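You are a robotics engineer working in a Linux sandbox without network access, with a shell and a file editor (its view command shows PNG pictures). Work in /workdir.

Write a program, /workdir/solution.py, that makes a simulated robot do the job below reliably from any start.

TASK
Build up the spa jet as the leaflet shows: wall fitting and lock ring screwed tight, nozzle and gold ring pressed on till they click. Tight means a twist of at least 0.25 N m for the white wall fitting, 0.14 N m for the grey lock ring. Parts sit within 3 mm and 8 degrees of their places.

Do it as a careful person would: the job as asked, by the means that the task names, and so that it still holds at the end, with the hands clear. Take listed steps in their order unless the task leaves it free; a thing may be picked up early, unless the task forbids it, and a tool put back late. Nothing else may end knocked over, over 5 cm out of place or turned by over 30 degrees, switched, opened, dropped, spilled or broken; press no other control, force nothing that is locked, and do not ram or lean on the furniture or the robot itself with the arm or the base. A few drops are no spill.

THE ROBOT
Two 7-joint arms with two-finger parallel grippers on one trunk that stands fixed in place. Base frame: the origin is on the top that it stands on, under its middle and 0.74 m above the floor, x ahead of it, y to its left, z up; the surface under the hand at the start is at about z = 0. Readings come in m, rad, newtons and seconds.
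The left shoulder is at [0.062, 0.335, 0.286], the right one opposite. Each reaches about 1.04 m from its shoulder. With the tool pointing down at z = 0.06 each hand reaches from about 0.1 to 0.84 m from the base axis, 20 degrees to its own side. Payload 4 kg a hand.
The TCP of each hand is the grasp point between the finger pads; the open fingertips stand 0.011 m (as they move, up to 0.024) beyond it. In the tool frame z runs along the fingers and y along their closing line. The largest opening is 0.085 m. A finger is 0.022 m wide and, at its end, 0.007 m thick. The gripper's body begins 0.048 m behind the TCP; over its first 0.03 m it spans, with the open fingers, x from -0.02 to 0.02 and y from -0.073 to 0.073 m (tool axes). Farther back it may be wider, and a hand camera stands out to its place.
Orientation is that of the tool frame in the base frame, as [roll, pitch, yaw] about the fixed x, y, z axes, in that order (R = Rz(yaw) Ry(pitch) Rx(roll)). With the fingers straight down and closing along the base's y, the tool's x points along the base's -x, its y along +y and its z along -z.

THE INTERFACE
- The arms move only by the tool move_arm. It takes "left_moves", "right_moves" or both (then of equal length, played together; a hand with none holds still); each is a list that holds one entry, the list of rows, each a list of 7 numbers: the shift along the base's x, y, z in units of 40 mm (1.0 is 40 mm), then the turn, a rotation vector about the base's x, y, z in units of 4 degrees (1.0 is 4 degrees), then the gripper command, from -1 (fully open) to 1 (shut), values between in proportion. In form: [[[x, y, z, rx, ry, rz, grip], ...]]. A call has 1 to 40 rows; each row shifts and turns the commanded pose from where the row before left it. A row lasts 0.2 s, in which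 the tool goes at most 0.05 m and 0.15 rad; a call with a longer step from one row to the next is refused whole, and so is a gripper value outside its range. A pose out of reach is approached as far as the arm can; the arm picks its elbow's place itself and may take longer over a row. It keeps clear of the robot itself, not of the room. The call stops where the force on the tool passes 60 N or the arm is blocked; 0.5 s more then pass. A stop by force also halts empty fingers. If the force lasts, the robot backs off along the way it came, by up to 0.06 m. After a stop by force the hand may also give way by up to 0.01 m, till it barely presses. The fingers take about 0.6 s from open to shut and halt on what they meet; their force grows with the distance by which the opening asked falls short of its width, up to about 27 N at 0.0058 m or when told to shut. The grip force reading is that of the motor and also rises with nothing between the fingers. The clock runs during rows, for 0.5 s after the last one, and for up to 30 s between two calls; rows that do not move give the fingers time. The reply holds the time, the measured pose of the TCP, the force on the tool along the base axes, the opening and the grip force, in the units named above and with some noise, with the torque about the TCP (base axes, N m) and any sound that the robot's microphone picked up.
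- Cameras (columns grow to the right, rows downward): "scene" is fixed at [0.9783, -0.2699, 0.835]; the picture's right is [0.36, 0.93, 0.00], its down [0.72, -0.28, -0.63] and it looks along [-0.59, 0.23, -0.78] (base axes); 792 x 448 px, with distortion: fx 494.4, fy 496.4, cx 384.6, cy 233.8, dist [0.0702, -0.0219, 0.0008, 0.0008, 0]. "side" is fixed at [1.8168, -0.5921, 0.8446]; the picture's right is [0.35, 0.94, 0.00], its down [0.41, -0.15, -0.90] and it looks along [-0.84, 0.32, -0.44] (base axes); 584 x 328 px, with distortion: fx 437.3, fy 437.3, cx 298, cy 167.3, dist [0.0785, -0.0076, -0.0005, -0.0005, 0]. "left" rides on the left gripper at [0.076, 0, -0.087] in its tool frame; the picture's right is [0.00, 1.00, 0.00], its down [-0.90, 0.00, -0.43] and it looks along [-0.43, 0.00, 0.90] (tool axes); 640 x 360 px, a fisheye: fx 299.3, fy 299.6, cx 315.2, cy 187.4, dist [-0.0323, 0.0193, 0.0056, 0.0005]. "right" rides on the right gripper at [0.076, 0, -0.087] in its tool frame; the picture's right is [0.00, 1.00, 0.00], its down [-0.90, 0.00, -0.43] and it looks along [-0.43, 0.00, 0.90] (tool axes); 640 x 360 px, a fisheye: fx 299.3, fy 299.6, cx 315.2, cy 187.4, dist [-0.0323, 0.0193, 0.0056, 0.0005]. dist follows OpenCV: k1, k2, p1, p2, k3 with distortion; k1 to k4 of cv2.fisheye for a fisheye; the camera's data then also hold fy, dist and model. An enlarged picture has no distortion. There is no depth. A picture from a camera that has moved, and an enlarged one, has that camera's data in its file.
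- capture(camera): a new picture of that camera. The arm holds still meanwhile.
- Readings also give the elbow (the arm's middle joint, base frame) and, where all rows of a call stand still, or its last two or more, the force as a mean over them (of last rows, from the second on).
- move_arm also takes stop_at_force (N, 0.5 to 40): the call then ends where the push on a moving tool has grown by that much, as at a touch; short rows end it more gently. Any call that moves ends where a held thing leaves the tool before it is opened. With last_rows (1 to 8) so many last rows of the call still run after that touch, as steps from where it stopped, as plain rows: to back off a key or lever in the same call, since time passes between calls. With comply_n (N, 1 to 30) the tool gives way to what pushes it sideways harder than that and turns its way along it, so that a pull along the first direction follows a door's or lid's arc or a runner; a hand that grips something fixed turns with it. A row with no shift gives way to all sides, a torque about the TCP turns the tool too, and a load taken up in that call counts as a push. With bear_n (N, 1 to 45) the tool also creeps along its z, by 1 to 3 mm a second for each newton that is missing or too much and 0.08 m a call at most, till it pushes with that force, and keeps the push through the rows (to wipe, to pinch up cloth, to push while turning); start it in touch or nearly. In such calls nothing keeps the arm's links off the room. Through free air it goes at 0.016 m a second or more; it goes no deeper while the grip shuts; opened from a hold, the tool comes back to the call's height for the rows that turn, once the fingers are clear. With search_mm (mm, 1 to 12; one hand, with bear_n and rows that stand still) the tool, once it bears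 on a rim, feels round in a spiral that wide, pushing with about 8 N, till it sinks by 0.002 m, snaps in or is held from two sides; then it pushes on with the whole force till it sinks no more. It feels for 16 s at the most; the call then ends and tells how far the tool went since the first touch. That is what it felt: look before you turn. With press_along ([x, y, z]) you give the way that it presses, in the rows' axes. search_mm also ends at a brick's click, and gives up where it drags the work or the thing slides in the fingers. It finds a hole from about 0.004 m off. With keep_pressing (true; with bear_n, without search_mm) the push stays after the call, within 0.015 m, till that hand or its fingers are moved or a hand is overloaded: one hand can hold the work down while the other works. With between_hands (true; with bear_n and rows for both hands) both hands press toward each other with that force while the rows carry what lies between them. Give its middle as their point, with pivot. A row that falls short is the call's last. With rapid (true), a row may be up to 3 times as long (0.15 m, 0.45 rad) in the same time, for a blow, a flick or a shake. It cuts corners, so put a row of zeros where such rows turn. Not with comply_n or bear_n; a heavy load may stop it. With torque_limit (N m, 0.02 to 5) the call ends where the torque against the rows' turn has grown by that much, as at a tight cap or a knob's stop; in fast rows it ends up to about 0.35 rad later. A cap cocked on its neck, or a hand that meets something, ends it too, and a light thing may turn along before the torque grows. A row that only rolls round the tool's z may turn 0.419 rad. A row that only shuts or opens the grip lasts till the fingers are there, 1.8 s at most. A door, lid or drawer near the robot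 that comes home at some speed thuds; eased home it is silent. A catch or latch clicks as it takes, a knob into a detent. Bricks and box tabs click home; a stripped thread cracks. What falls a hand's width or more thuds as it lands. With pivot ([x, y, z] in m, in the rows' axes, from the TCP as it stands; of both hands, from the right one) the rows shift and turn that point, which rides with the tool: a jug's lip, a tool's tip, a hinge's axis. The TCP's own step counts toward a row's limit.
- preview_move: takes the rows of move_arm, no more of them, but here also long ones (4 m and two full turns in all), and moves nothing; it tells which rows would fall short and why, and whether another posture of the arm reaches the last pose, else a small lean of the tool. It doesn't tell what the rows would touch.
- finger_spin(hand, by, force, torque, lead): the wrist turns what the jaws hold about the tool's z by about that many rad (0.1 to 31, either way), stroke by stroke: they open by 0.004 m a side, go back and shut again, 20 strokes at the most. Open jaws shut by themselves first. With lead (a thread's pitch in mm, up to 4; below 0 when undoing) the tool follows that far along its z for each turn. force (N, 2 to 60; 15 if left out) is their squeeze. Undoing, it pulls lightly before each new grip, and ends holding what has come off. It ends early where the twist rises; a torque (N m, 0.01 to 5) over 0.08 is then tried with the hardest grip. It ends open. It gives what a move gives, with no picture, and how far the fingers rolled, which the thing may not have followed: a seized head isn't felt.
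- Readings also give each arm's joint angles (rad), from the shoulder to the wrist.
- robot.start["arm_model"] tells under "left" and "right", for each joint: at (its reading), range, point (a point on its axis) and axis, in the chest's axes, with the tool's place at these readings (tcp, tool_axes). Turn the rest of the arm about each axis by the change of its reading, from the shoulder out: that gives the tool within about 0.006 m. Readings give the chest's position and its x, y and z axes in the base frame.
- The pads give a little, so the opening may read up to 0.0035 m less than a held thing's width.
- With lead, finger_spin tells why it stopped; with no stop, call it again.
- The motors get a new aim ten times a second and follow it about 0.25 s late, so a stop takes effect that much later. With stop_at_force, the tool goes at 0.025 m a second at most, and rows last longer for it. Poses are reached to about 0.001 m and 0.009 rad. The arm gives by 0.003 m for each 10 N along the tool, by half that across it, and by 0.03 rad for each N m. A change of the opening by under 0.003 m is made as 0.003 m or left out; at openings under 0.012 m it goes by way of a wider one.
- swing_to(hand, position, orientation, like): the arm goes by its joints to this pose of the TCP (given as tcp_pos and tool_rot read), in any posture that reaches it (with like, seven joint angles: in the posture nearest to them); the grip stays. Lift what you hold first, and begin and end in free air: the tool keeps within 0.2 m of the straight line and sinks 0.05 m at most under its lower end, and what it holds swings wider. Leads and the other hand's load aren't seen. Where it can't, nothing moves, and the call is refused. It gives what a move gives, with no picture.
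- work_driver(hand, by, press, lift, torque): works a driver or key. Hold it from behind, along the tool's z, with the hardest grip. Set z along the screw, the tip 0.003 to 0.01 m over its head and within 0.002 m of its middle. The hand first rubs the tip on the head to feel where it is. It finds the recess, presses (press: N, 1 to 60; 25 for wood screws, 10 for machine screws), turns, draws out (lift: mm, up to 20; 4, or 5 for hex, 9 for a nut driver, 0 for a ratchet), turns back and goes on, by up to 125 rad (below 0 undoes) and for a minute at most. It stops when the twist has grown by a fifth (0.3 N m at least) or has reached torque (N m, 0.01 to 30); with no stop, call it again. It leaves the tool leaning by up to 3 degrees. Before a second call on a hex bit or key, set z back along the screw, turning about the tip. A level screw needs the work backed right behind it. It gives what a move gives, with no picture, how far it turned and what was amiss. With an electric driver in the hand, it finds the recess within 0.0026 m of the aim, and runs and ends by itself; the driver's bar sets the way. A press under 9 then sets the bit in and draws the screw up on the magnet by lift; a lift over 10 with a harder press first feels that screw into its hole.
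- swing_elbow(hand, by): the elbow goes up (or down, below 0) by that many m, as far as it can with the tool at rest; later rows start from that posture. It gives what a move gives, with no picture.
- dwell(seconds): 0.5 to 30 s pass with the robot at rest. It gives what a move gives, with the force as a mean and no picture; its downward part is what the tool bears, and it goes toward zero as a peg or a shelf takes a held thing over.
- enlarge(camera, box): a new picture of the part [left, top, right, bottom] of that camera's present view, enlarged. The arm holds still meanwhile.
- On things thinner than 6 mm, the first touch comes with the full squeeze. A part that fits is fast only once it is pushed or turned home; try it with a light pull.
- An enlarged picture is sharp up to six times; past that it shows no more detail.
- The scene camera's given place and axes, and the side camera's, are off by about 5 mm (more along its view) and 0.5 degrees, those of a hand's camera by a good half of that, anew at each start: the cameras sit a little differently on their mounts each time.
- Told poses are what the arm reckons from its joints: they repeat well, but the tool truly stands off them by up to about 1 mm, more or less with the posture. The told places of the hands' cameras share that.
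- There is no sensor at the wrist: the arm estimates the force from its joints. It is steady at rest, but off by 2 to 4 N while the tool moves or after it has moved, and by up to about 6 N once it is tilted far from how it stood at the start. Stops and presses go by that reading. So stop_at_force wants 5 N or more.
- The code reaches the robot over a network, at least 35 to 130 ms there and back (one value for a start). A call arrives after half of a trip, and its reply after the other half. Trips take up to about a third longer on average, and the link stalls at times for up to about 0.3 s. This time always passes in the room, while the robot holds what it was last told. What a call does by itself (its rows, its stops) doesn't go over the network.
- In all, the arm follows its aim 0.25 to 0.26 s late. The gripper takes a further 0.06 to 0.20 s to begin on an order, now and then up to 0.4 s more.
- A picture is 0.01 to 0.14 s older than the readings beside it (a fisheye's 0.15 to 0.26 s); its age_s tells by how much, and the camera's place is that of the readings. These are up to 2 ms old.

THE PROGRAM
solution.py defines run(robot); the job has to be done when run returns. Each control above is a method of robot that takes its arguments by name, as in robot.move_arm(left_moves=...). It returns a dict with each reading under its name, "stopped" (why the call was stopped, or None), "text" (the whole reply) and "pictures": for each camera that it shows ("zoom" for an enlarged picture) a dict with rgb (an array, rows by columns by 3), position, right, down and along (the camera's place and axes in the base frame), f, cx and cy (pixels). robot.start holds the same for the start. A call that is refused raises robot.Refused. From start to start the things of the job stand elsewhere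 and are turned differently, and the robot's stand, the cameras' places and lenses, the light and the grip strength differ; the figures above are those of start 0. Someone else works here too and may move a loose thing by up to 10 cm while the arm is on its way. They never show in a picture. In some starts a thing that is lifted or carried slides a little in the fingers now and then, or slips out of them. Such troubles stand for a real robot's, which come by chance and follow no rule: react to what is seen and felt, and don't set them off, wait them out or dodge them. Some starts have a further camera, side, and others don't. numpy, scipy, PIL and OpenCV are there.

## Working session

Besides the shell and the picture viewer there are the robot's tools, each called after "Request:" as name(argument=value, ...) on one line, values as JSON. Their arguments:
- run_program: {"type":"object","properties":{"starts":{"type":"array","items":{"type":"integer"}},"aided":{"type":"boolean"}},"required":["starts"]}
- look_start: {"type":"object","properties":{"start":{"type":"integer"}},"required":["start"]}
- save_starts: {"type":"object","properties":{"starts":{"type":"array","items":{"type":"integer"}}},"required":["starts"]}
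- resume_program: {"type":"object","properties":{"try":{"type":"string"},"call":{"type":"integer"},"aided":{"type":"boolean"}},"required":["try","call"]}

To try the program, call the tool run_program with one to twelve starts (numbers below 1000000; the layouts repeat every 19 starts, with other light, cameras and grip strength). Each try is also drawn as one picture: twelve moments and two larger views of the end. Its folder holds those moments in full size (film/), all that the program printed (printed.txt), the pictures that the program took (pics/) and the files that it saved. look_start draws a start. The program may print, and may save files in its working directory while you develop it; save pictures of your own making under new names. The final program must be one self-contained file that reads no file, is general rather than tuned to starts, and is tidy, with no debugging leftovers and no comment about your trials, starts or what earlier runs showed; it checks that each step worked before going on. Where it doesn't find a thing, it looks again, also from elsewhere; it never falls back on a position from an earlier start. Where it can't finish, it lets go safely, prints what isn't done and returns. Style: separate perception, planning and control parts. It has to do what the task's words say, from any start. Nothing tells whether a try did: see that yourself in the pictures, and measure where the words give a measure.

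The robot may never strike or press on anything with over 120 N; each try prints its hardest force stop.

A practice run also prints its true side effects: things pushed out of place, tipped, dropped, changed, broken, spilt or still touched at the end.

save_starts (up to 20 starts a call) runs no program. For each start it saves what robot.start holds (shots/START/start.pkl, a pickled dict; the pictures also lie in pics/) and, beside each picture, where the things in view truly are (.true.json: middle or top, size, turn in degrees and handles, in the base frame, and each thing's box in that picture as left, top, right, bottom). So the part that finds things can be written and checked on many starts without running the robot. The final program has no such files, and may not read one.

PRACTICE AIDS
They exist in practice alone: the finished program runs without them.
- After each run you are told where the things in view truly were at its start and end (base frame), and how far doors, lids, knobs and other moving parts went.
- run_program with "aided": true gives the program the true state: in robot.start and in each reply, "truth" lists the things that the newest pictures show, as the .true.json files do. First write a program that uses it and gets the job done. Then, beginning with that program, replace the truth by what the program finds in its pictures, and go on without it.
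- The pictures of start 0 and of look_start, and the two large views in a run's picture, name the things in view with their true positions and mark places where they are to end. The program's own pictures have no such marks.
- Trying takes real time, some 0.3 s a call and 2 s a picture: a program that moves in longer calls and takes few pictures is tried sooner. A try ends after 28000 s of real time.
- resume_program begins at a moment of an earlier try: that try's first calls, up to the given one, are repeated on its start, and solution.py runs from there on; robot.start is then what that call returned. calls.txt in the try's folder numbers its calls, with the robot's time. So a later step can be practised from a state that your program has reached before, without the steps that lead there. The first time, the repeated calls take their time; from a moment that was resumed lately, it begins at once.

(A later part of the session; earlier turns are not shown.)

```bash
cd /workdir && cat src/c_perception.py
```

```text
# ======================================================================================
# Perception
# ======================================================================================

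# Each kind of surface as the logarithm of red/green, blue/green and green, less the green table's.
PALETTE = [(TABLE, 0, 0, 0), (TABLE, 0, 0, -0.5), (RED, 0.82, -0.05, -0.7), (BLUE, -0.18, 0.45, -0.3),
           (GOLD, 0.24, -0.27, 0), (GOLD, 0.12, -0.36, -0.3), (WOOD, 0.33, -0.15, 0), (WOOD, 0.38, -0.17, -0.5),
           (WHITE, 0.17, 0.09, 0.2), (WHITE, 0.18, 0.08, -0.1), (GREY, 0.14, 0.145, -0.05), (GREY, 0.14, 0.13, -0.45),
           (BLACK, 0.15, 0.1, -0.95)]


class View:
    """A picture and its camera. The mount corrects the camera's told place: a shift and a turn in its own axes."""

    def __init__(self, picture, mount=np.zeros(6)):
        told = np.column_stack([picture[key] for key in ("right", "down", "along")])
        self.eye, self.axes = np.array(picture["position"]) + told @ mount[:3], told @ turn(mount[3:])
        self.rgb = picture["rgb"]
        self.size = np.array(self.rgb.shape[1::-1])
        self.focal = np.array([picture["f"], picture.get("fy", picture["f"])])
        self.centre = np.array([picture["cx"], picture["cy"]])
        self.fisheye = picture.get("model") == "fisheye"
        self.dist = picture.get("dist", np.zeros(4))
        self.kinds = None

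    def project(self, points):
        local = (points - self.eye) @ self.axes
        across = np.maximum(np.hypot(local[..., 0], local[..., 1]), 1e-9)
        angle = np.arctan2(across, local[..., 2])
        plain = angle if self.fisheye else np.tan(np.minimum(angle, 1.0))
        terms = self.dist[:4] if self.fisheye else self.dist[:2]
        radius = plain * np.polyval([*terms[::-1], 1], plain ** 2)
        radius = np.where(angle < (1.1 if self.fisheye else 1.0), radius, 10.0)
        return self.centre + self.focal * local[..., :2] * (radius / across)[..., None]

    def shows(self, pixels, border=0):
        return ((pixels >= border) & (pixels <= self.size - 1 - border)).all(-1)

    def pixels_per_metre(self, points):
        return self.focal[0] / np.linalg.norm(points - self.eye, axis=-1)

    def classify(self, robot_balls, jaws=None):
        """Tells the kind of surface at each pixel. What the robot covers counts as hidden."""
        light = np.log(cv2.GaussianBlur(self.rgb.astype(np.float32), (0, 0), 0.7) + 6)
        tints = np.dstack([light[..., 0] - light[..., 1], light[..., 2] - light[..., 1], 0.12 * light[..., 1]])
        green = (tints[..., 0] + tints[..., 1] < -0.18) & (light[..., 1] > 3.6)
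        tints -= np.median(tints[green], axis=0) if green.mean() > 0.01 else np.float32([-0.17, -0.14, 0.6])
        palette = np.float32(PALETTE)[:, 1:] * np.float32([1, 1, 0.12])
        nearest = (2 * tints @ palette.T - (palette ** 2).sum(1)).argmax(2)
        self.kinds = np.uint8([entry[0] for entry in PALETTE])[nearest]
        darker = cv2.morphologyEx(light.max(2), cv2.MORPH_BLACKHAT, np.ones((9, 9), np.uint8))
        self.kinds[(darker > 0.28) & ~np.isin(self.kinds, (RED, BLUE))] = BLACK
        self.kinds[self.rgb.max(2) < 8] = HIDDEN
        for finger in jaws.fingers() if jaws else ():
            self.hide(finger)
        for ball in robot_balls:
            distance = np.linalg.norm(ball[:3] - self.eye)
            if distance > 1.5 * ball[3]:
                self.hide(ball[:3] + ring(1.1 * ball[3], 0, 12) @ Thing("", ball[:3], unit(ball[:3] - self.eye)).axes.T)
        return self

    def copy(self):
        other = copy.copy(self)
        other.kinds = self.kinds.copy()
        return other

    def hide(self, points):
        pixels = self.project(points)
        pixels = pixels[np.abs(pixels).max(1) < 2500]
        if len(pixels) > 2:
            hull = cv2.convexHull(np.round(pixels).astype(np.int32))
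            cv2.fillConvexPoly(self.kinds, hull, HIDDEN)
            cv2.polylines(self.kinds, [hull], True, HIDDEN, 3)

    def kind_at(self, points):
        pixels = self.project(points)
        columns, rows = np.moveaxis(np.clip(np.round(pixels).astype(int), 0, self.size - 1), -1, 0)
        return np.where(self.shows(pixels), self.kinds[rows, columns], HIDDEN)


# ---- Finding things by their colours -------------------------------------------------

def placed(points, places):
    """Points of a thing's own frame as they stand at each of the places (x, y, yaw)."""
    x, y, yaw = np.atleast_2d(places).T[:, :, None]
    return np.stack(np.broadcast_arrays(x + points[:, 0] * np.cos(yaw) - points[:, 1] * np.sin(yaw),
                                        y + points[:, 0] * np.sin(yaw) + points[:, 1] * np.cos(yaw), points[:, 2]), -1)


def share_showing(views, points, kinds, unseen=0.0):
    """The share of the points (last axis) at which the views show one of the kinds; sharper views count more."""
    wanted = np.isin(np.arange(HIDDEN + 1), kinds)
    hits, weights = 0.0, 0.0
    for view in views:
        shown, weight = view.kind_at(points), view.pixels_per_metre(points[..., 0, :]) ** 2
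        hits = hits + weight * wanted[shown].mean(-1)
        weights = weights + weight * (shown != HIDDEN).mean(-1)
    return (hits + 1e4 * unseen) / (weights + 1e4)


def agreement(views, places, pattern):
    """How well a pattern, a list of (points, kinds expected there), shows at each of the places."""
    scores = np.ones(len(places))
    for index, (points, kinds) in enumerate(pattern):
        alive = scores > 0.12
        scores[~alive] = 0
        scores[alive] *= share_showing(views, placed(points, places[alive]), kinds, unseen=0.6 * bool(index))
    return scores


def polish(views, place, pattern, step, yaw_step):
    """The middle of the best places around a place, and their score."""
    offsets = np.arange(-4, 5)
    places = place + lattice(step * offsets, step * offsets, yaw_step * offsets if yaw_step else [0])
    scores = agreement(views, places, pattern)
    return places[scores >= 0.96 * scores.max()].mean(0), scores.max()


def all_but(*kinds):
    return [kind for kind in range(HIDDEN) if kind not in kinds]


def sides_of(half_length, half_width, height):
    """Points along the long sides of a box, and points along its ends."""
    along, across = np.linspace(-0.8, 0.8, 5), np.linspace(-0.6, 0.6, 3)
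    return (lattice(along * half_length, [-half_width, half_width], [height]),
            lattice([-half_length, half_length], across * half_width, [height]))


def box_pattern(half_length, half_width, height, margin, inside):
    return ([(points, inside) for points in sides_of(half_length - margin, half_width - margin, height)]
            + [(points, all_but(WOOD)) for points in sides_of(half_length + margin, half_width + margin, height / 2)])


def leaflet_face(across, heights):
    """Points in the plane of the leaflet's front face; the leaflet's own x points to its back."""
    points = lattice([0], across, heights)
    points[:, 0] = -0.096 + 0.57 * points[:, 2]
    return points


def leaflet_pattern(margin):
    along, heights = np.linspace(-0.19, 0.19, 8), [0.02, 0.05, 0.08, 0.11]
    paper = (WHITE, GREY)
    return [(leaflet_face(along, [margin]), paper), (lattice([-0.096 - margin], along, [0]), [TABLE]),
            (leaflet_face([margin - 0.21, 0.21 - margin], heights), paper),
            (leaflet_face([-margin - 0.21, 0.21 + margin], heights), [TABLE]),
            (leaflet_face(along[::2], [0.06, 0.14, 0.22]), all_but(TABLE))]


def find_table(views):
    """The table's extent, as its lowest and highest x and y."""
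    steps = np.arange(-200, 320) * 0.005
    points = lattice(steps, steps, [0])[:, None]
    green = np.uint8(share_showing(views, points, [TABLE]) > 0.5).reshape(len(steps), -1)
    green = cv2.morphologyEx(green, cv2.MORPH_OPEN, np.ones((5, 5), np.uint8))
    _, patches, stats, _ = cv2.connectedComponentsWithStats(cv2.dilate(green, np.ones((25, 25), np.uint8)))
    if len(stats) < 2:
        return None
    green[patches != 1 + stats[1:, cv2.CC_STAT_AREA].argmax()] = 0
    return np.array([steps[np.flatnonzero(green.sum(axis) >= 12)[[0, -1]]] for axis in (1, 0)]).T


def on_table(table, step, border=0.0):
    return lattice(*(np.arange(low + border, high - border, step) for low, high in table.T), [0.0])


def find_box(views, starts, yaws, patterns, step):
    """The best place for a thing of two patterns, a lenient one for the search and a close one; else None."""
    places = np.vstack([starts + [0, 0, yaw] for yaw in yaws])
    scores = agreement(views, places, patterns[0])
    if not scores.max(initial=0) > 0.12:
        return None
    place, _ = polish(views, places[scores.argmax()], patterns[0], step / 2, (yaws[1] - yaws[0]) / 3)
    closer, score = polish(views, place, patterns[1], step / 4, (yaws[1] - yaws[0]) / 6)
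    return closer if score > 0.12 else place


def find_leaflet(views, table):
    starts = on_table(table, 0.02, border=0.07)
    starts = starts[share_showing(views, placed(ring(0.03, 0.05, 4), starts), [TABLE], unseen=0.0) < 0.4]
    return find_box(views, starts, np.arange(48) * 7.5 * DEG, [leaflet_pattern(0.018), leaflet_pattern(0.006)], 0.02)


def wall_behind(leaflet, table):
    """The wall runs along the table's edge behind the leaflet."""
    direction = round(leaflet[2] / (math.pi / 2)) * math.pi / 2
    return np.array([*table[(table @ heading(direction)[:2]).argmax()], direction])


def hide_leaflet(views, leaflet):
    section = np.array([[-0.098, 0, 0], [0.098, 0, 0], [0.055, 0, 0.27]])
    corners = np.vstack([section + [0, across, 0] for across in np.linspace(-0.214, 0.214, 9)])
    outline = np.vstack([corners, (corners + np.roll(corners.reshape(-1, 3, 3), 1, 1).reshape(-1, 3)) / 2])
    for view in views:
        for first in range(0, 24, 3):
            strip = np.r_[first:first + 6, 27 + first:33 + first]
            view.hide(placed(outline[strip], leaflet)[0])


def find_body(views, table):
    starts = on_table(table, 0.008)
    starts = starts[share_showing(views, placed(ring(0.024, 0.084, 8), starts), (WHITE, GREY)) > 0.6]
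    patterns = [[(ring(0.029 - margin, 0.084, 12), (WHITE, GREY)),
                 (lattice([margin - 0.09, 0.09 - margin], [margin - 0.05, -0.025, 0.025, 0.05 - margin], [0.012]), (WOOD, GOLD)),
                 (lattice(np.linspace(-0.07, 0.07, 6), [margin - 0.05, 0.05 - margin], [0.012]), all_but(TABLE)),
                 *[(points, all_but(WOOD)) for points in sides_of(0.09 + margin, 0.05 + margin, 0.006)]]
                for margin in (0.008, 0.004)]
    return find_box(views, starts, np.arange(18) * 10 * DEG, patterns, 0.008)


def find_block(views, table):
    starts = on_table(table, 0.008)
    starts = starts[share_showing(views, placed(ring(0.018, 0.015, 8), starts), (WOOD, GOLD)) > 0.7]
    patterns = [box_pattern(0.07, 0.03, 0.015, margin, (WOOD, GOLD)) for margin in (0.008, 0.004)]
    return find_box(views, starts, np.arange(18) * 10 * DEG, patterns, 0.008)


def find_rest(views, gasket):
    """The wooden rest under a gasket, or None if the gasket lies on the table."""
    starts = lattice(gasket.foot[0] + np.arange(-3, 4) * 0.004, gasket.foot[1] + np.arange(-3, 4) * 0.004, [0.0])
    patterns = [[(lattice([-0.04 + margin, -0.012, 0.012, 0.04 - margin], [margin - 0.018, 0.018 - margin], [0.008]), (WOOD, GOLD)),
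                 *[(points, all_but(WOOD, GOLD)) for points in sides_of(0.04 + margin, 0.018 + margin, 0.006)]]
                for margin in (0.005, 0.002)]
    return find_box(views, starts, np.arange(18) * 10 * DEG, patterns, 0.004)


def part_pattern(name):
    shape = SHAPES[name]
    if name == "gasket":
        return [(ring(0.026, 0.011, 16), (BLACK, GREY)), (ring(0.012, 0.006, 8), all_but(BLACK, GREY)),
                (ring(0.038, 0.006, 12), all_but(BLACK, GREY))]
    height = 0.009 if name == "nozzle" else 0.6 * shape.height
    inside = np.vstack([ring(share * shape.radius, height, 8) for share in (0.5, 0.8)])
    around = ring(math.hypot(shape.radius, shape.height / 2) + 0.008, height / 2, 16)
    alike = (WHITE, GREY, BLACK) if name in ("fitting", "lock") else shape.colours
    return [(inside, shape.colours), *2 * [(around, all_but(*alike))]]


def find_part(views, name, starts, count=3):
    """The places, best first, where the views show the colours of a part, each with its score."""
    pattern, found = part_pattern(name), []
    starts = starts[share_showing(views, placed(pattern[0][0][::4], starts), pattern[0][1]) > 0.2]
    scores = agreement(views, starts, pattern)
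    for points, _ in (pattern[0], pattern[-1]):
        scores *= np.max([(view.kind_at(placed(points, starts)) != HIDDEN).mean(1) for view in views], axis=0) ** 2
    while len(found) < count and scores.max(initial=0) > 0.1:
        best = starts[scores.argmax()]
        found.append((polish(views, best, pattern, 0.0015, 0)[0], scores.max()))
        scores[np.linalg.norm(starts - best, axis=1) < 0.02 + SHAPES[name].radius] = 0
    return found


def hide_box(views, place, half_length, half_width, height):
    corners = lattice(np.linspace(-1, 1, 3) * half_length, [-half_width, half_width], [0, height])
    for view in views:
        view.hide(placed(corners, place)[0])


def hide_cylinder(views, centre, radius, height):
    for view in views:
        view.hide([*centre[:2], 0] + np.vstack([ring(radius, level, 12) for level in (0, height)]))


def sight(views, scene, name, starts):
    """The places where the views show a part, once all that is known and might look like it is covered."""
    views = [view.copy() for view in views]
    if scene.leaflet is not None:
        hide_leaflet(views, scene.leaflet)
    if name not in ("seat", "nozzle"):
        hide_box(views, scene.body, 0.094, 0.054, 0.014)
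        hide_box(views, scene.body, 0.075, 0.042, 0.06)
        hide_cylinder(views, scene.body, 0.032, scene.stack_top)
        if scene.block is not None and name in ("gold", "gasket", "eyeball"):
            hide_box(views, scene.block, 0.075, 0.035, 0.016)
        if scene.rest is not None and name in ("gold", "eyeball"):
            hide_box(views, scene.rest, 0.046, 0.024, 0.008)
        for thing in scene.things.values():
            if thing.name != name:
                hide_cylinder(views, thing.middle, thing.spread + 0.004, thing.top)
    inside = ((starts[:, :2] > scene.table[0] + 0.045) & (starts[:, :2] < scene.table[1] - 0.045)).all(1)
    return [place for place, _ in find_part(views, name, starts[inside])]


def around(point, reach, step=0.003):
    offsets = np.arange(-reach, reach + step / 2, step)
    return lattice(point[0] + offsets, point[1] + offsets, [0.0])


def note_sighting(views, scene, name, place):
    scene.things[name] = resting(name, place)
    scene.things[name].doubt = 0.016 if name == "nozzle" else 0.008
    if name == "gasket":
        scene.rest = find_rest(views, scene.things[name])
        scene.things[name].foot[2] = 0.0 if scene.rest is None else REST_HEIGHT


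def follow_moved_parts(view, scene, leave_out):
    """Notes anew the parts whose places the view shows as bare table."""
    for name, thing in list(scene.things.items()):
        if name != leave_out and share_showing([view], thing.middle + ring(0.6 * thing.shape.radius, 0, 12), [TABLE]) > 0.85:
            for place in sight([view], scene, name, around(thing.middle, 0.12, 0.004))[:1]:
                note_sighting([view], scene, name, place)


# ---- Measuring things by their edges -------------------------------------------------

@dataclass
class Jaws:
    """The gripper as it stood for a picture."""
    tcp: np.ndarray
    axes: np.ndarray
    opening: float

    def fingers(self):
        """Points around each finger."""
        points = lattice([-0.015, 0, 0.015], self.opening / 2 + np.array([-0.004, 0.017]),
                         fingertip_reach(self.opening) + np.array([0.004, -0.02, -0.045]))
        return [self.tcp + (points * [1, side, 1]) @ self.axes.T for side in (-1, 1)]

    def contains(self, points):
        x, y, z = np.moveaxis(np.abs((points - self.tcp) @ self.axes + [0, 0, 1]) - [0, self.opening / 2, 1], -1, 0)
        back = fingertip_reach(self.opening) - z
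        finger = (x < 0.012) & (y > -0.0005) & (y < np.where(back < 0.005, 0.008, 0.016)) & (back > -0.001)
        return finger | ((x < 0.021) & (y < 0.04) & (back > 0.032))


class Gauge:
    """Measures turned parts in an enlarged picture by laying their edges on the picture's."""

    def __init__(self, view, jaws=None, others=()):
        self.view, self.jaws, self.others = view, jaws, list(others)
        self.image = cv2.GaussianBlur(np.sqrt(view.rgb.astype(np.float32)) * 22, (0, 0), 1.3)
        self.maps = None

    def visible_edges(self, thing):
        """Points of a thing's edges that the picture shows, their pixels, and the edges' normals in the picture."""
        axes, eye = thing.axes, self.view.eye
        points, directions = thing.shape.edges((eye - thing.foot) @ axes)
        points, directions = thing.foot + points @ axes.T, directions @ axes.T
        rays = (eye - points) / np.linalg.norm(eye - points, axis=1)[:, None]
        pixels = self.view.project(points)
        seen = self.view.shows(pixels, border=6)
        near, far = np.arange(0.6, 60, 0.7) * MM, np.arange(1, 100, 1.6) * MM
        for solid, steps in [(thing, near)] + [(other, far) for other in self.others]:
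            probes = ((points[seen] - solid.foot) @ solid.axes)[:, None] + steps[:, None] * (rays[seen] @ solid.axes)[:, None]
            seen[seen] = ~solid.shape.contains(probes).any(1)
        if self.jaws is not None:
            seen[seen] = ~self.jaws.contains(points[seen, None] + (1.4 * far[:, None] - far[0]) * rays[seen, None]).any(1)
        along = self.view.project(points[seen] + 1e-5 * directions[seen]) - pixels[seen]
        return points[seen], pixels[seen], along[:, ::-1] * [1, -1] / np.maximum(np.linalg.norm(along, axis=1), 1e-9)[:, None]

    def edge_maps(self, scale):
        """For eight directions, how clearly an edge runs that way at each pixel of a smaller copy."""
        small = cv2.GaussianBlur(cv2.resize(self.image, None, fx=scale, fy=scale, interpolation=cv2.INTER_AREA), (0, 0), 0.6)
        across, down = cv2.Sobel(small, -1, 1, 0) / 8, cv2.Sobel(small, -1, 0, 1) / 8
        slopes = np.array([np.linalg.norm(math.cos(angle) * across + math.sin(angle) * down, axis=2)
                           for angle in np.arange(8) * math.pi / 8])
        clear = np.maximum(slopes - 1.5 * np.roll(slopes, 4, 0), 0)
        return [cv2.GaussianBlur(cv2.dilate(layer / (layer + 3), np.ones((2, 2))), (0, 0), 0.8) for layer in clear]

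    def slide(self, thing, reach):
        """Shifts a thing in the level plane, by up to about the reach, to where its edges show best."""
        density = self.view.pixels_per_metre(thing.middle)
        if self.maps is None:
            scale = min(1.0, 1 / (0.5 * MM * density))
            self.maps = scale, [np.pad(layer, 100) for layer in self.edge_maps(scale)]
        scale, maps = self.maps
        _, pixels, normals = self.visible_edges(thing)
        if len(pixels) < 20:
            return thing, 0.0
        span = min(100, math.ceil(reach * density * scale))
        bins = np.round(np.arctan2(normals[:, 1], normals[:, 0]) * 8 / math.pi).astype(int) % 8
        corners = np.round((pixels + 0.5) * scale).astype(int) + 100 - span
        total = sum(maps[index][row:row + 2 * span + 1, column:column + 2 * span + 1]
                    for index, (column, row) in zip(bins, corners)) / len(bins)
        shift = (np.array(np.unravel_index(total.argmax(), total.shape))[::-1] - span) / scale
        moves = self.view.project(thing.middle + MM * np.eye(3)[:2]) - self.view.project(thing.middle)
        return thing.moved(np.eye(3), MM * np.append(np.linalg.solve(moves.T, shift), 0)), total.max()

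    def offsets(self, pixels, normals, reach):
        """How far along each normal the picture's nearest clear edge lies, and how strong it is."""
        steps = np.arange(-math.ceil(reach) - 2, math.ceil(reach) + 3)
        probes = np.float32(pixels[:, None] + steps[:, None] * normals[:, None])
        values = cv2.remap(self.image, probes[..., 0], probes[..., 1], cv2.INTER_LINEAR, borderMode=cv2.BORDER_REPLICATE)
        slopes = np.linalg.norm(values[:, 2:] - values[:, :-2], axis=2) / 2
        before, here, after = slopes[:, :-2], slopes[:, 1:-1], slopes[:, 2:]
        peaks = np.where((here >= before) & (here > after), here, 0)
        best = np.arange(len(pixels)), (peaks / (peaks + 2) * np.exp(-0.5 * (steps[2:-2] / reach) ** 2)).argmax(1)
        between = (after - before)[best] / 2 / np.maximum((2 * here - before - after)[best], 1e-6)
        return steps[2:-2][best[1]] + np.clip(between, -0.5, 0.5), peaks[best]

    def settle(self, guess, freedoms, reaches=(1.6, 1.0, 0.6, 0.4, 0.4)):
        """Fits a thing's edges to the picture's. Gives the thing and the share of its edges that are found.

        Each freedom is a shift and a turn about the thing's middle, as large as the guess may be off.
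        """
        thing, amounts, freedoms = guess, np.zeros(len(freedoms)), np.array(freedoms, float)
        density = self.view.pixels_per_metre(guess.middle) * MM
        for reach in reaches:
            points, pixels, normals = self.visible_edges(thing)
            if len(points) < 20:
                return guess, 0.0
            offsets, strengths = self.offsets(pixels, normals, reach * density)
            offsets, trust = offsets / density, strengths ** 2 / (strengths ** 2 + 1)
            moves = freedoms[:, None, :3] + np.cross(freedoms[:, None, 3:], points - thing.middle)
            slopes = (((self.view.project(points + 0.01 * moves) - pixels) * normals).sum(2) / (0.01 * density)).T
            step = np.zeros(len(freedoms))
            for _ in range(4):
                weights = trust / (1 + ((offsets - slopes @ step) / (0.4 * reach)) ** 2) * 4000 / len(points)
                step = np.linalg.solve((slopes.T * weights) @ slopes + np.eye(len(step)), (slopes.T * weights) @ offsets - amounts)
            amounts += step
            shift, rotation = np.split(amounts @ freedoms, 2)
            thing = guess.moved(turn(rotation), shift + guess.middle - turn(rotation) @ guess.middle)
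        return thing, float(np.mean(trust * (np.abs(offsets - slopes @ step) < 0.35)))

    def measure(self, guesses, reach, freedoms_of, finalists=3):
        """The best fit that any of the guesses leads to, and the share of its edges that are found."""
        slid = sorted((self.slide(guess, reach) for guess in guesses), key=lambda entry: -entry[1])
        fits = []
        for thing, _ in slid[:finalists]:
            thing, _ = self.slide(thing, 3 * MM)
            fits.append(self.settle(thing, freedoms_of(thing)))
        return max(fits, key=lambda fit: fit[1])


def freedoms(axes=np.eye(3), shifts=(0, 0, 0), turns=(0, 0, 0)):
    """Shifts (mm) along the columns of the axes and turns (degrees) about them."""
    rows = [[*(size * MM * axis), 0, 0, 0] for size, axis in zip(shifts, axes.T) if size]
    return rows + [[0, 0, 0, *(size * DEG * axis)] for size, axis in zip(turns, axes.T) if size]


def resting_freedoms(thing):
    if abs(thing.axis[2]) > 0.99:
        return freedoms(shifts=(5, 5, 0.3))
    level = unit(thing.axis * [1, 1, 0])
    return freedoms(np.column_stack([level, np.cross(UP, level), UP]), (5, 5, 0.3), (0, 2, 10))


def resting_guesses(name, place, level):
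    """A part at a place in each of the ways that it can rest."""
    return [resting(name, place, tilt, direction, level) for tilt in SHAPES[name].tilts
            for direction in (np.arange(24) * 15 * DEG if math.sin(tilt) > 0.1 else [0.0])]


def fit_mount(sightings):
    """A hand camera's mount error and the body's place, from (picture, where the flange seems to be) pairs."""
    def errors(values):
        mount, flange = values[:6], np.array([*values[6:], FLANGE_HEIGHT])
        rows = [mount[:3] / 0.004, mount[3:] / (0.4 * DEG)]
        for picture, seeming in sightings:
            told, corrected = View(picture), View(picture, mount)
            miss = (seeming - told.eye) @ told.axes - (flange - corrected.eye) @ corrected.axes
            rows.append(miss / [0.0002, 0.0002, 0.0005])
        return np.concatenate(rows)
    fit = least_squares(errors, [*np.zeros(6), *np.mean([seeming[:2] for _, seeming in sightings], axis=0)], x_scale=MM)
    return fit.x[:6], fit.x[6:]
```

```bash
cd /workdir && cat src/d_planning.py
```

```text
# ======================================================================================
# Planning
# ======================================================================================

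WRIST_TO_TCP = 0.31
ROUTES_AT_ONCE = 48


class Chain:
    """Kinematics of one arm, for many postures at once."""

    def __init__(self, start, hand):
        model = start["arm_model"][hand]
        origin, chest = np.array(start["chest position"]), np.array(start["chest axes"]).T
        self.zero = np.array(model["at"])
        self.low, self.high = np.array(model["range"]).T
        self.points = np.array(model["point"]) @ chest.T + origin
        self.axes = np.array([unit(chest @ axis) for axis in model["axis"]])
        self.tcp = chest @ model["tcp"] + origin
        self.tool = Rotation.from_matrix(chest @ np.array(model["tool_axes"]).T).as_matrix()
        self.cross = np.array([np.cross(np.eye(3), axis) for axis in self.axes])

    def forward(self, postures):
        """TCP, tool axes, joint points and joint axes."""
        angles = np.atleast_2d(postures) - self.zero
        rotation, offset = np.tile(np.eye(3), (len(angles), 1, 1)), np.zeros((len(angles), 3))
        points, axes = [], []
        for point, axis, cross, angle in zip(self.points, self.axes, self.cross, angles.T[:, :, None, None]):
            points.append(rotation @ point + offset)
            axes.append(rotation @ axis)
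            rotation = rotation @ (np.eye(3) + np.sin(angle) * cross + (1 - np.cos(angle)) * (cross @ cross))
            offset = points[-1] - rotation @ point
        return rotation @ self.tcp + offset, rotation @ self.tool, np.stack(points, 1), np.stack(axes, 1)

    def follow(self, postures, poses, rounds=3):
        """The postures that reach the poses with the least joint motion, and by how much they miss."""
        wanted = tool_axes(poses[:, 3], poses[:, 4])
        for remaining in range(rounds, -1, -1):
            tcp, tool, points, axes = self.forward(postures)
            error = np.hstack([poses[:, :3] - tcp, 0.15 * np.cross(tool, wanted, axis=1).sum(2)])
            if not remaining:
                return postures, np.linalg.norm(error, axis=1)
            jacobian = np.concatenate([np.cross(axes, tcp[:, None] - points), 0.3 * axes], 2)
            normal = jacobian.transpose(0, 2, 1) @ jacobian + 2e-4 * np.eye(6)
            postures = postures + np.clip((jacobian @ np.linalg.solve(normal, error[..., None]))[..., 0], -0.4, 0.4)

    def limit_margin(self, postures):
        return np.minimum(postures - self.low, self.high - postures).min(-1)

    def link_balls(self, postures):
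        """Balls (x, y, z, radius) that cover the arm from its shoulder to its wrist."""
        points = self.forward(postures)[2]
        share = np.linspace(0, 1, 7)[1:, None]
        upper = points[:, 1:2] + share * (points[:, 3:4] - points[:, 1:2])
        fore = points[:, 3:4] + share * (points[:, 5:6] - points[:, 3:4])
        centres = np.concatenate([upper, fore], 1)
        return np.concatenate([centres, np.full((*centres.shape[:2], 1), 0.062)], 2)

    def column_balls(self):
        x, y = self.points[0, :2]
        return np.array([[x, y, z, 0.055] for z in np.arange(0.0, 0.2, 0.03)]
                        + [[x, y, z, 0.066] for z in (0.22, 0.26, 0.3)])


def hand_balls(opening):
    """Balls that cover fingers, gripper, cameras and wrist, in the tool frame."""
    tip, half = fingertip_reach(opening), opening / 2
    balls = [[0.082, 0, -0.097, 0.024], [0.055, 0, -0.112, 0.014], [-0.048, 0, -0.095, 0.024],
             [-0.048, 0, -0.12, 0.024], [0, 0, -0.09, 0.028], [0, 0, -0.122, 0.042]]
    balls += [[0, 0, z, 0.048] for z in (-0.16, -0.2, -0.24, -0.28)]
    for side in (-1, 1):
        for x in (-0.0075, 0.0075):
            balls += [[x, side * (half + 0.0035), tip - back, 0.0035] for back in (0.0035, 0.012, 0.022, 0.032)]
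        balls += [[0, side * (half + 0.006), tip - back, 0.008] for back in (0.014, 0.026)]
        balls += [[0, side * (half + 0.012), tip - 0.048, 0.016], [0, side * 0.02, -0.068, 0.021],
                  [0, side * (0.04 + 0.4 * half), tip - 0.07, 0.018], [0, side * 0.05, -0.085, 0.02],
                  [0.058, side * 0.025, -0.15, 0.026]]
    return np.array(balls)


def carried(balls, poses):
    """Balls of the tool frame as they stand in the base frame at each of the poses."""
    centres = poses[:, None, :3] + balls[:, :3] @ tool_axes(poses[:, 3], poses[:, 4]).transpose(0, 2, 1)
    return np.concatenate([centres, np.broadcast_to(balls[:, 3:], (*centres.shape[:2], 1))], 2)


MAST_BALLS = np.array([[-0.18 * share, 0, 0.1 + 0.65 * share, 0.028] for share in np.linspace(0, 1, 20)]
                      + [[0, 0, z, 0.05] for z in (0.01, 0.04, 0.07)]
                      + [[x, 0, 0.1, 0.034] for x in (-0.07, -0.035, 0.02, 0.05)] + [[-0.15, 0, 0.85, 0.1]])


def gap_to_balls(balls, others):
    flat = balls.reshape(-1, 4)
    squares = (flat[:, :3] ** 2).sum(1)[:, None] + (others[:, :3] ** 2).sum(1) - 2 * flat[:, :3] @ others[:, :3].T
    gaps = (np.sqrt(np.maximum(squares, 0)) - others[:, 3]).min(1) - flat[:, 3]
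    return gaps.reshape(balls.shape[:-1])


@dataclass
class Route:
    """Tool poses to pass in straight lines, the posture at the end, and what speaks against the route."""
    hand: str
    poses: np.ndarray
    posture: np.ndarray
    cost: float
    choice: int


class Planner:
    """Chooses, among the ways to do a step, the one that keeps best clear of limits and obstacles."""

    def __init__(self, start, scene):
        self.chains = {hand: Chain(start, hand) for hand in HANDS}
        self.scene = scene

    def robot_balls(self, hand, posture, opening=FULL_OPENING):
        chain = self.chains[hand]
        tcp, tool = (value[0] for value in chain.forward(posture)[:2])
        in_tool = hand_balls(opening)
        gripper = np.column_stack([tcp + in_tool[:, :3] @ tool.T, in_tool[:, 3]])
        return np.vstack([chain.column_balls(), chain.link_balls(posture)[0], gripper[in_tool[:, 3] > 0.007]])

    def hand_room(self, poses, balls, ignore):
        """Room that the hand has to spare among the things on the table, at each pose."""
        placed = carried(balls, poses)
        above_table = (placed[..., 2] - placed[..., 3] - np.where(balls[:, 3] > 0.01, 0.004, 0)).min(1)
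        return np.where(above_table < 0, above_table, self.scene.room(placed, ignore).min(1))

    def robot_room(self, hand, postures, poses, balls, other):
        """Room to spare between the arm and the rest of the robot, the wall and the leaflet."""
        chain = self.chains[hand]
        links, gripper = chain.link_balls(postures), carried(balls[balls[:, 3] > 0.007], poses)
        fixed = np.vstack([MAST_BALLS, other])
        own = np.minimum(gap_to_balls(gripper, chain.column_balls()).min(1),
                         gap_to_balls(links[:, 8:], chain.column_balls()).min(1))
        upper_arm = np.linalg.norm(gripper[:, :, None, :3] - links[:, None, :3, :3], axis=3) - gripper[:, :, None, 3]
        robot = np.minimum.reduce([own, upper_arm.min((1, 2)) - 0.06, gap_to_balls(links, fixed).min(1),
                                   gap_to_balls(gripper, fixed).min(1)])
        return np.minimum(robot - 0.008, self.scene.room_to_walls(links).min(1))

    def trace(self, hand, posture, routes, balls, other, ignore=()):
        """Follows routes (route, corner, pose) as the arm would. Gives postures at the corners and costs."""
        chain = self.chains[hand]
        alive = np.arange(len(routes))
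        postures = np.tile(posture, (len(routes), routes.shape[1], 1))
        costs = np.zeros(len(routes))
        current = postures[:, 0].copy()
        excuse = min(0.0, self.hand_room(routes[:1, 0], balls, ignore)[0],
                     self.robot_room(hand, current[:1], routes[:1, 0], balls, other)[0]) - 0.001
        slack = min(0.08, chain.limit_margin(posture) - 0.02)
        for corner in range(1, routes.shape[1]):
            legs = routes[:, corner] - routes[:, corner - 1]
            steps = math.ceil(np.abs(legs[alive] / [0.025, 0.025, 0.025, 0.2, 0.12]).max(initial=0.01))
            worst = np.zeros(len(routes))
            for share in np.linspace(0, 1, steps + 1)[1:]:
                if not len(alive):
                    break
                poses = routes[alive, corner - 1] + share * legs[alive]
                reached, miss = chain.follow(current[alive], poses)
                margin = chain.limit_margin(reached)
                near_things = self.hand_room(poses, balls, ignore)
                near_robot = self.robot_room(hand, reached, poses, balls, other)
                jump = np.abs(reached - current[alive]).max(1)
                fine = (miss < 0.002) & (margin > slack) & (reached[:, 3] > 0.16) & (jump < 0.7) \
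                    & (np.minimum(near_things, near_robot) > excuse)
                strain = (3 * np.maximum(0, 0.35 - margin) + np.maximum(0, 0.5 - reached[:, 3])
                          + np.maximum(0, 0.35 - np.abs(reached[:, 5]))
                          + 60 * np.maximum(0, 0.015 - near_things) + 20 * np.maximum(0, 0.05 - near_robot))
                worst[alive] = np.maximum(worst[alive], strain)
                current[alive] = reached
                alive = alive[fine]
            postures[:, corner] = current
            costs += worst / 2 + 0.6 * np.linalg.norm(legs[:, :3], axis=1) + 0.06 * np.abs(legs[:, 3:]).sum(1)
        costs[np.setdiff1d(np.arange(len(routes)), alive)] = np.inf
        return postures, costs

    def stretch(self, hand, poses):
        """The line from the arm's shoulder to its wrist at each pose."""
        wrists = poses[..., :3] - WRIST_TO_TCP * tool_axes(poses[..., 3], poses[..., 4])[..., 2]
        return wrists - self.chains[hand].points[1]

    def plausible(self, hand, goals, balls, ignore=()):
        """Tells quickly which goals (a goal is a run of poses) are in reach and clear of the things."""
        stretch = np.linalg.norm(self.stretch(hand, goals), axis=2)
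        fine = (stretch.min(1) > 0.27) & (stretch.max(1) < 0.728)
        if fine.any():
            room = self.hand_room(goals[fine].reshape(-1, 5), balls, ignore)
            fine[fine] = room.reshape(-1, goals.shape[1]).min(1) > 0
        return fine

    def corners(self, hand, pose, goal, rise, bend):
        """A route's corners: it rises, crosses by way of a middle, and comes down on the goal's first pose."""
        height = min(max(pose[2], goal[0, 2], min(pose[2], goal[0, 2]) + rise), 0.2 + rise)
        leave, arrive = (shifted(end, max(height - end[2], 0) * UP) for end in (pose, goal[0]))
        between = np.array([leave, (leave + arrive) / 2 + bend, arrive])
        stretch = self.stretch(hand, between)
        length, ends = np.linalg.norm(stretch, axis=1), np.linalg.norm(self.stretch(hand, np.array([pose, goal[0]])), axis=1)
        allowed = np.clip(length, np.minimum(0.36, [ends[0], 1, ends[1]]), np.maximum(0.69, [ends[0], 0, ends[1]]))
        between[:, :3] += stretch * (allowed / length - 1)[:, None]
        return np.vstack([pose, between, goal])

    def best_route(self, hand, posture, pose, goals, balls, other, ignore=(), penalties=0.0):
        """The cheapest route found from a pose to one of the goals, or None. Plain routes are tried first."""
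        goals = np.array(goals, float)
        penalties = np.broadcast_to(penalties, len(goals))
        sense = -np.sign(self.chains[hand].forward(posture)[3][0, 6] @ tool_axes(*pose[3:])[:, 2])
        targets = []
        for choice in np.flatnonzero(self.plausible(hand, goals, balls, ignore)):
            for lap in (0, -2 * math.pi, 2 * math.pi):
                sweep = wrap(goals[choice, 0, 3] - pose[3]) + lap
                if abs(posture[6] + sense * sweep) < 4.4:
                    targets.append((choice, goals[choice] + [0, 0, 0, pose[3] + sweep - goals[choice, 0, 3], 0]))
        if not targets:
            return None
        targets.sort(key=lambda target: penalties[target[0]])
        chance, best = np.random.default_rng(0), None
        for attempt in range(8):
            if attempt < 2:
                batch = [(*target, 0.09 * attempt, 0) for target in targets[:ROUTES_AT_ONCE]]
            else:
                batch = [(*targets[int(len(targets) * chance.random() ** 2)], chance.uniform(0, 0.22),
                          chance.normal(0, [0.1, 0.1, 0.07, 0.5, 0.3])) for _ in range(ROUTES_AT_ONCE)]
            options = np.array([self.corners(hand, pose, *entry[1:]) for entry in batch])
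            postures, costs = self.trace(hand, posture, options, balls, other, ignore)
            costs += penalties[[entry[0] for entry in batch]]
            index = costs.argmin()
            if costs[index] < (best.cost if best else np.inf):
                best = Route(hand, options[index], postures[index, -1], costs[index], batch[index][0])
            if best and best.cost < penalties[targets[0][0]] + 1.0 + 0.5 * attempt:
                break
        return best


# ---- Grasps and set-downs ------------------------------------------------------------

# For each part: its width in the jaws, the height of its waist, and that of the fingertips when it is fitted.
HOLDS = {"nozzle": (0.012, 0.028, 0.027), "gasket": (0.008, 0.003, 0.0), "fitting": (0.0564, 0.0175, 0.0135),
         "seat": (0.0315, 0.009, 0.0125), "eyeball": (0.0138, 0.0173, 0.030), "lock": (0.049, 0.016, 0.008),
         "gold": (0.0575, 0.006, 0.002)}
GASKET_WALL = 0.0248
YAWS = np.arange(24) * 15 * DEG
LEANS = np.array([0, -15, 15, -30, 30, -42, 42, -52, 52]) * DEG


@dataclass
class Grasp:
    """A tool pose round a part, the width it finds there, and the tilt that the part is to be set down with."""
    pose: np.ndarray
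    width: float
    penalty: float = 0.0
    next_tilt: float = 0.0


def grasp_at(thing, yaw, lean, side=0, **more):
    """The pads cover the part's waist, and their lowest corner stays just clear of what it rests on."""
    width, waist, tip_height = HOLDS[thing.name]
    if thing.tilt < 20 * DEG and lean == 0:
        point = thing.at(tip_height)
        in_tool = [0, side * GASKET_WALL, fingertip_reach(width)]
        return Grasp(pose_at(point, yaw, lean, in_tool), width, **more)
    if thing.name == "eyeball":
        width = 2 * thing.shape.radius
    low_side = 0.008 * np.clip(lean / (30 * DEG), -1, 1)
    clear = thing.bottom + (0.0 if side else 0.0018) + (PAD_HALF_WIDTH - abs(low_side)) * abs(math.sin(lean))
    point = thing.at(waist)
    point[2] = max(point[2] - 0.008, clear)
    return Grasp(pose_at(point, yaw, lean, [low_side, side * GASKET_WALL, fingertip_reach(width)]), width, **more)


def fitting_grasps(thing):
    """Grasps from straight above on an upright part."""
    return [grasp_at(thing, yaw, 0, side) for yaw in YAWS for side in ((-1, 1) if thing.name == "gasket" else (0,))]


def fetching_grasps(thing):
    """Grasps with which a part can be brought to a better place as it is."""
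    if math.sin(thing.tilt) < 0.35:
        yaws = YAWS
    else:
        yaws = math.atan2(thing.axis[1], thing.axis[0]) + np.array([0, math.pi])
    return [grasp_at(thing, yaw, lean, side, penalty=4 * abs(lean), next_tilt=thing.tilt)
            for lean in LEANS for yaw in yaws for side in ((-1, 1) if thing.name == "gasket" else (0,))]


def righting_grasps(thing):
    """Leaning grasps that turn a lying part upright, or one that is upside down onto its side."""
    if math.sin(thing.tilt) < 0.35:
        directions, next_tilt = YAWS, max(tilt for tilt in thing.shape.tilts if tilt < 3)
    else:
        directions, next_tilt = [math.atan2(thing.axis[1], thing.axis[0])], 0.0
    return [grasp_at(thing, direction + (sense < 0) * math.pi, sense * (offset - (thing.tilt - next_tilt) / 2),
                     penalty=5 * abs(offset), next_tilt=next_tilt)
            for direction in directions for sense in (1, -1) for offset in np.array([0, 7, -7]) * DEG]


def opening_for(thing):
    return 0.02 if thing.name == "gasket" else min(FULL_OPENING, 2 * thing.shape.radius + 0.018)


def approach(grasp, thing):
    """The pose from which the jaws come down round a part, and the grasp's own."""
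    tips = grasp.pose[2] - fingertip_reach(opening_for(thing)) * math.cos(grasp.pose[4])
    lift = max(thing.top - tips, 0) + 0.012 + PAD_HALF_WIDTH * abs(math.sin(grasp.pose[4]))
    return [shifted(backed_off(grasp.pose, 0.01), lift * UP), shifted(grasp.pose, 0.002 * UP)]


def upright_lean(held):
    """The lean of the tool at which a held part (given in the tool frame) stands upright."""
    return math.atan2(-held.axis[0], -held.axis[2])


def held_balls(held):
    """Points round a held part, as small balls of the tool frame."""
    outline = cv2.convexHull(np.float32(held.shape.outline))[:, 0]
    points = held.foot + np.vstack([ring(radius, height, 8) for radius, height in outline[:: len(outline) // 5 + 1]]) @ held.axes.T
    return np.column_stack([points, np.full(len(points), 0.0005)])


def free_spots(scene, shoulders, count=5):
    """Places on the table with much room round them, where a hand can work from straight above."""
    spots = on_table(scene.table, 0.025, border=0.1)
    balls = np.column_stack([spots[:, :2], np.zeros((len(spots), 2))])
    room = np.minimum(scene.room(balls), gap_to_balls(balls, np.vstack([MAST_BALLS, [[*at[:2], 0, 0.1] for at in shoulders]])))
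    distances = np.array([np.linalg.norm(spots[:, :2] - at[:2], axis=1) for at in shoulders])
    worth = np.minimum(room, 0.1) - 0.5 * np.maximum(np.abs(distances - 0.45).min(0) - 0.06, 0) \
        - 0.05 * np.linalg.norm(spots[:, :2] - scene.body[:2], axis=1)
    chosen = []
    while len(chosen) < count and worth.max() > -1:
        chosen.append(spots[worth.argmax()])
        worth[np.linalg.norm(spots - chosen[-1], axis=1) < 0.07] = -1
    return chosen


def set_down_poses(held, spot, tilt):
    """Tool poses at which a held part rests on a spot with the given tilt."""
    lean = min((wrap(upright_lean(held) - sense * tilt) for sense in (1, -1)), key=abs)
    poses = []
    for yaw in YAWS:
        thing = held.moved(tool_axes(yaw, lean), np.zeros(3))
        poses.append(np.array([*(spot[:2] - thing.middle[:2]), -thing.bottom, yaw, lean]))
    return poses
```

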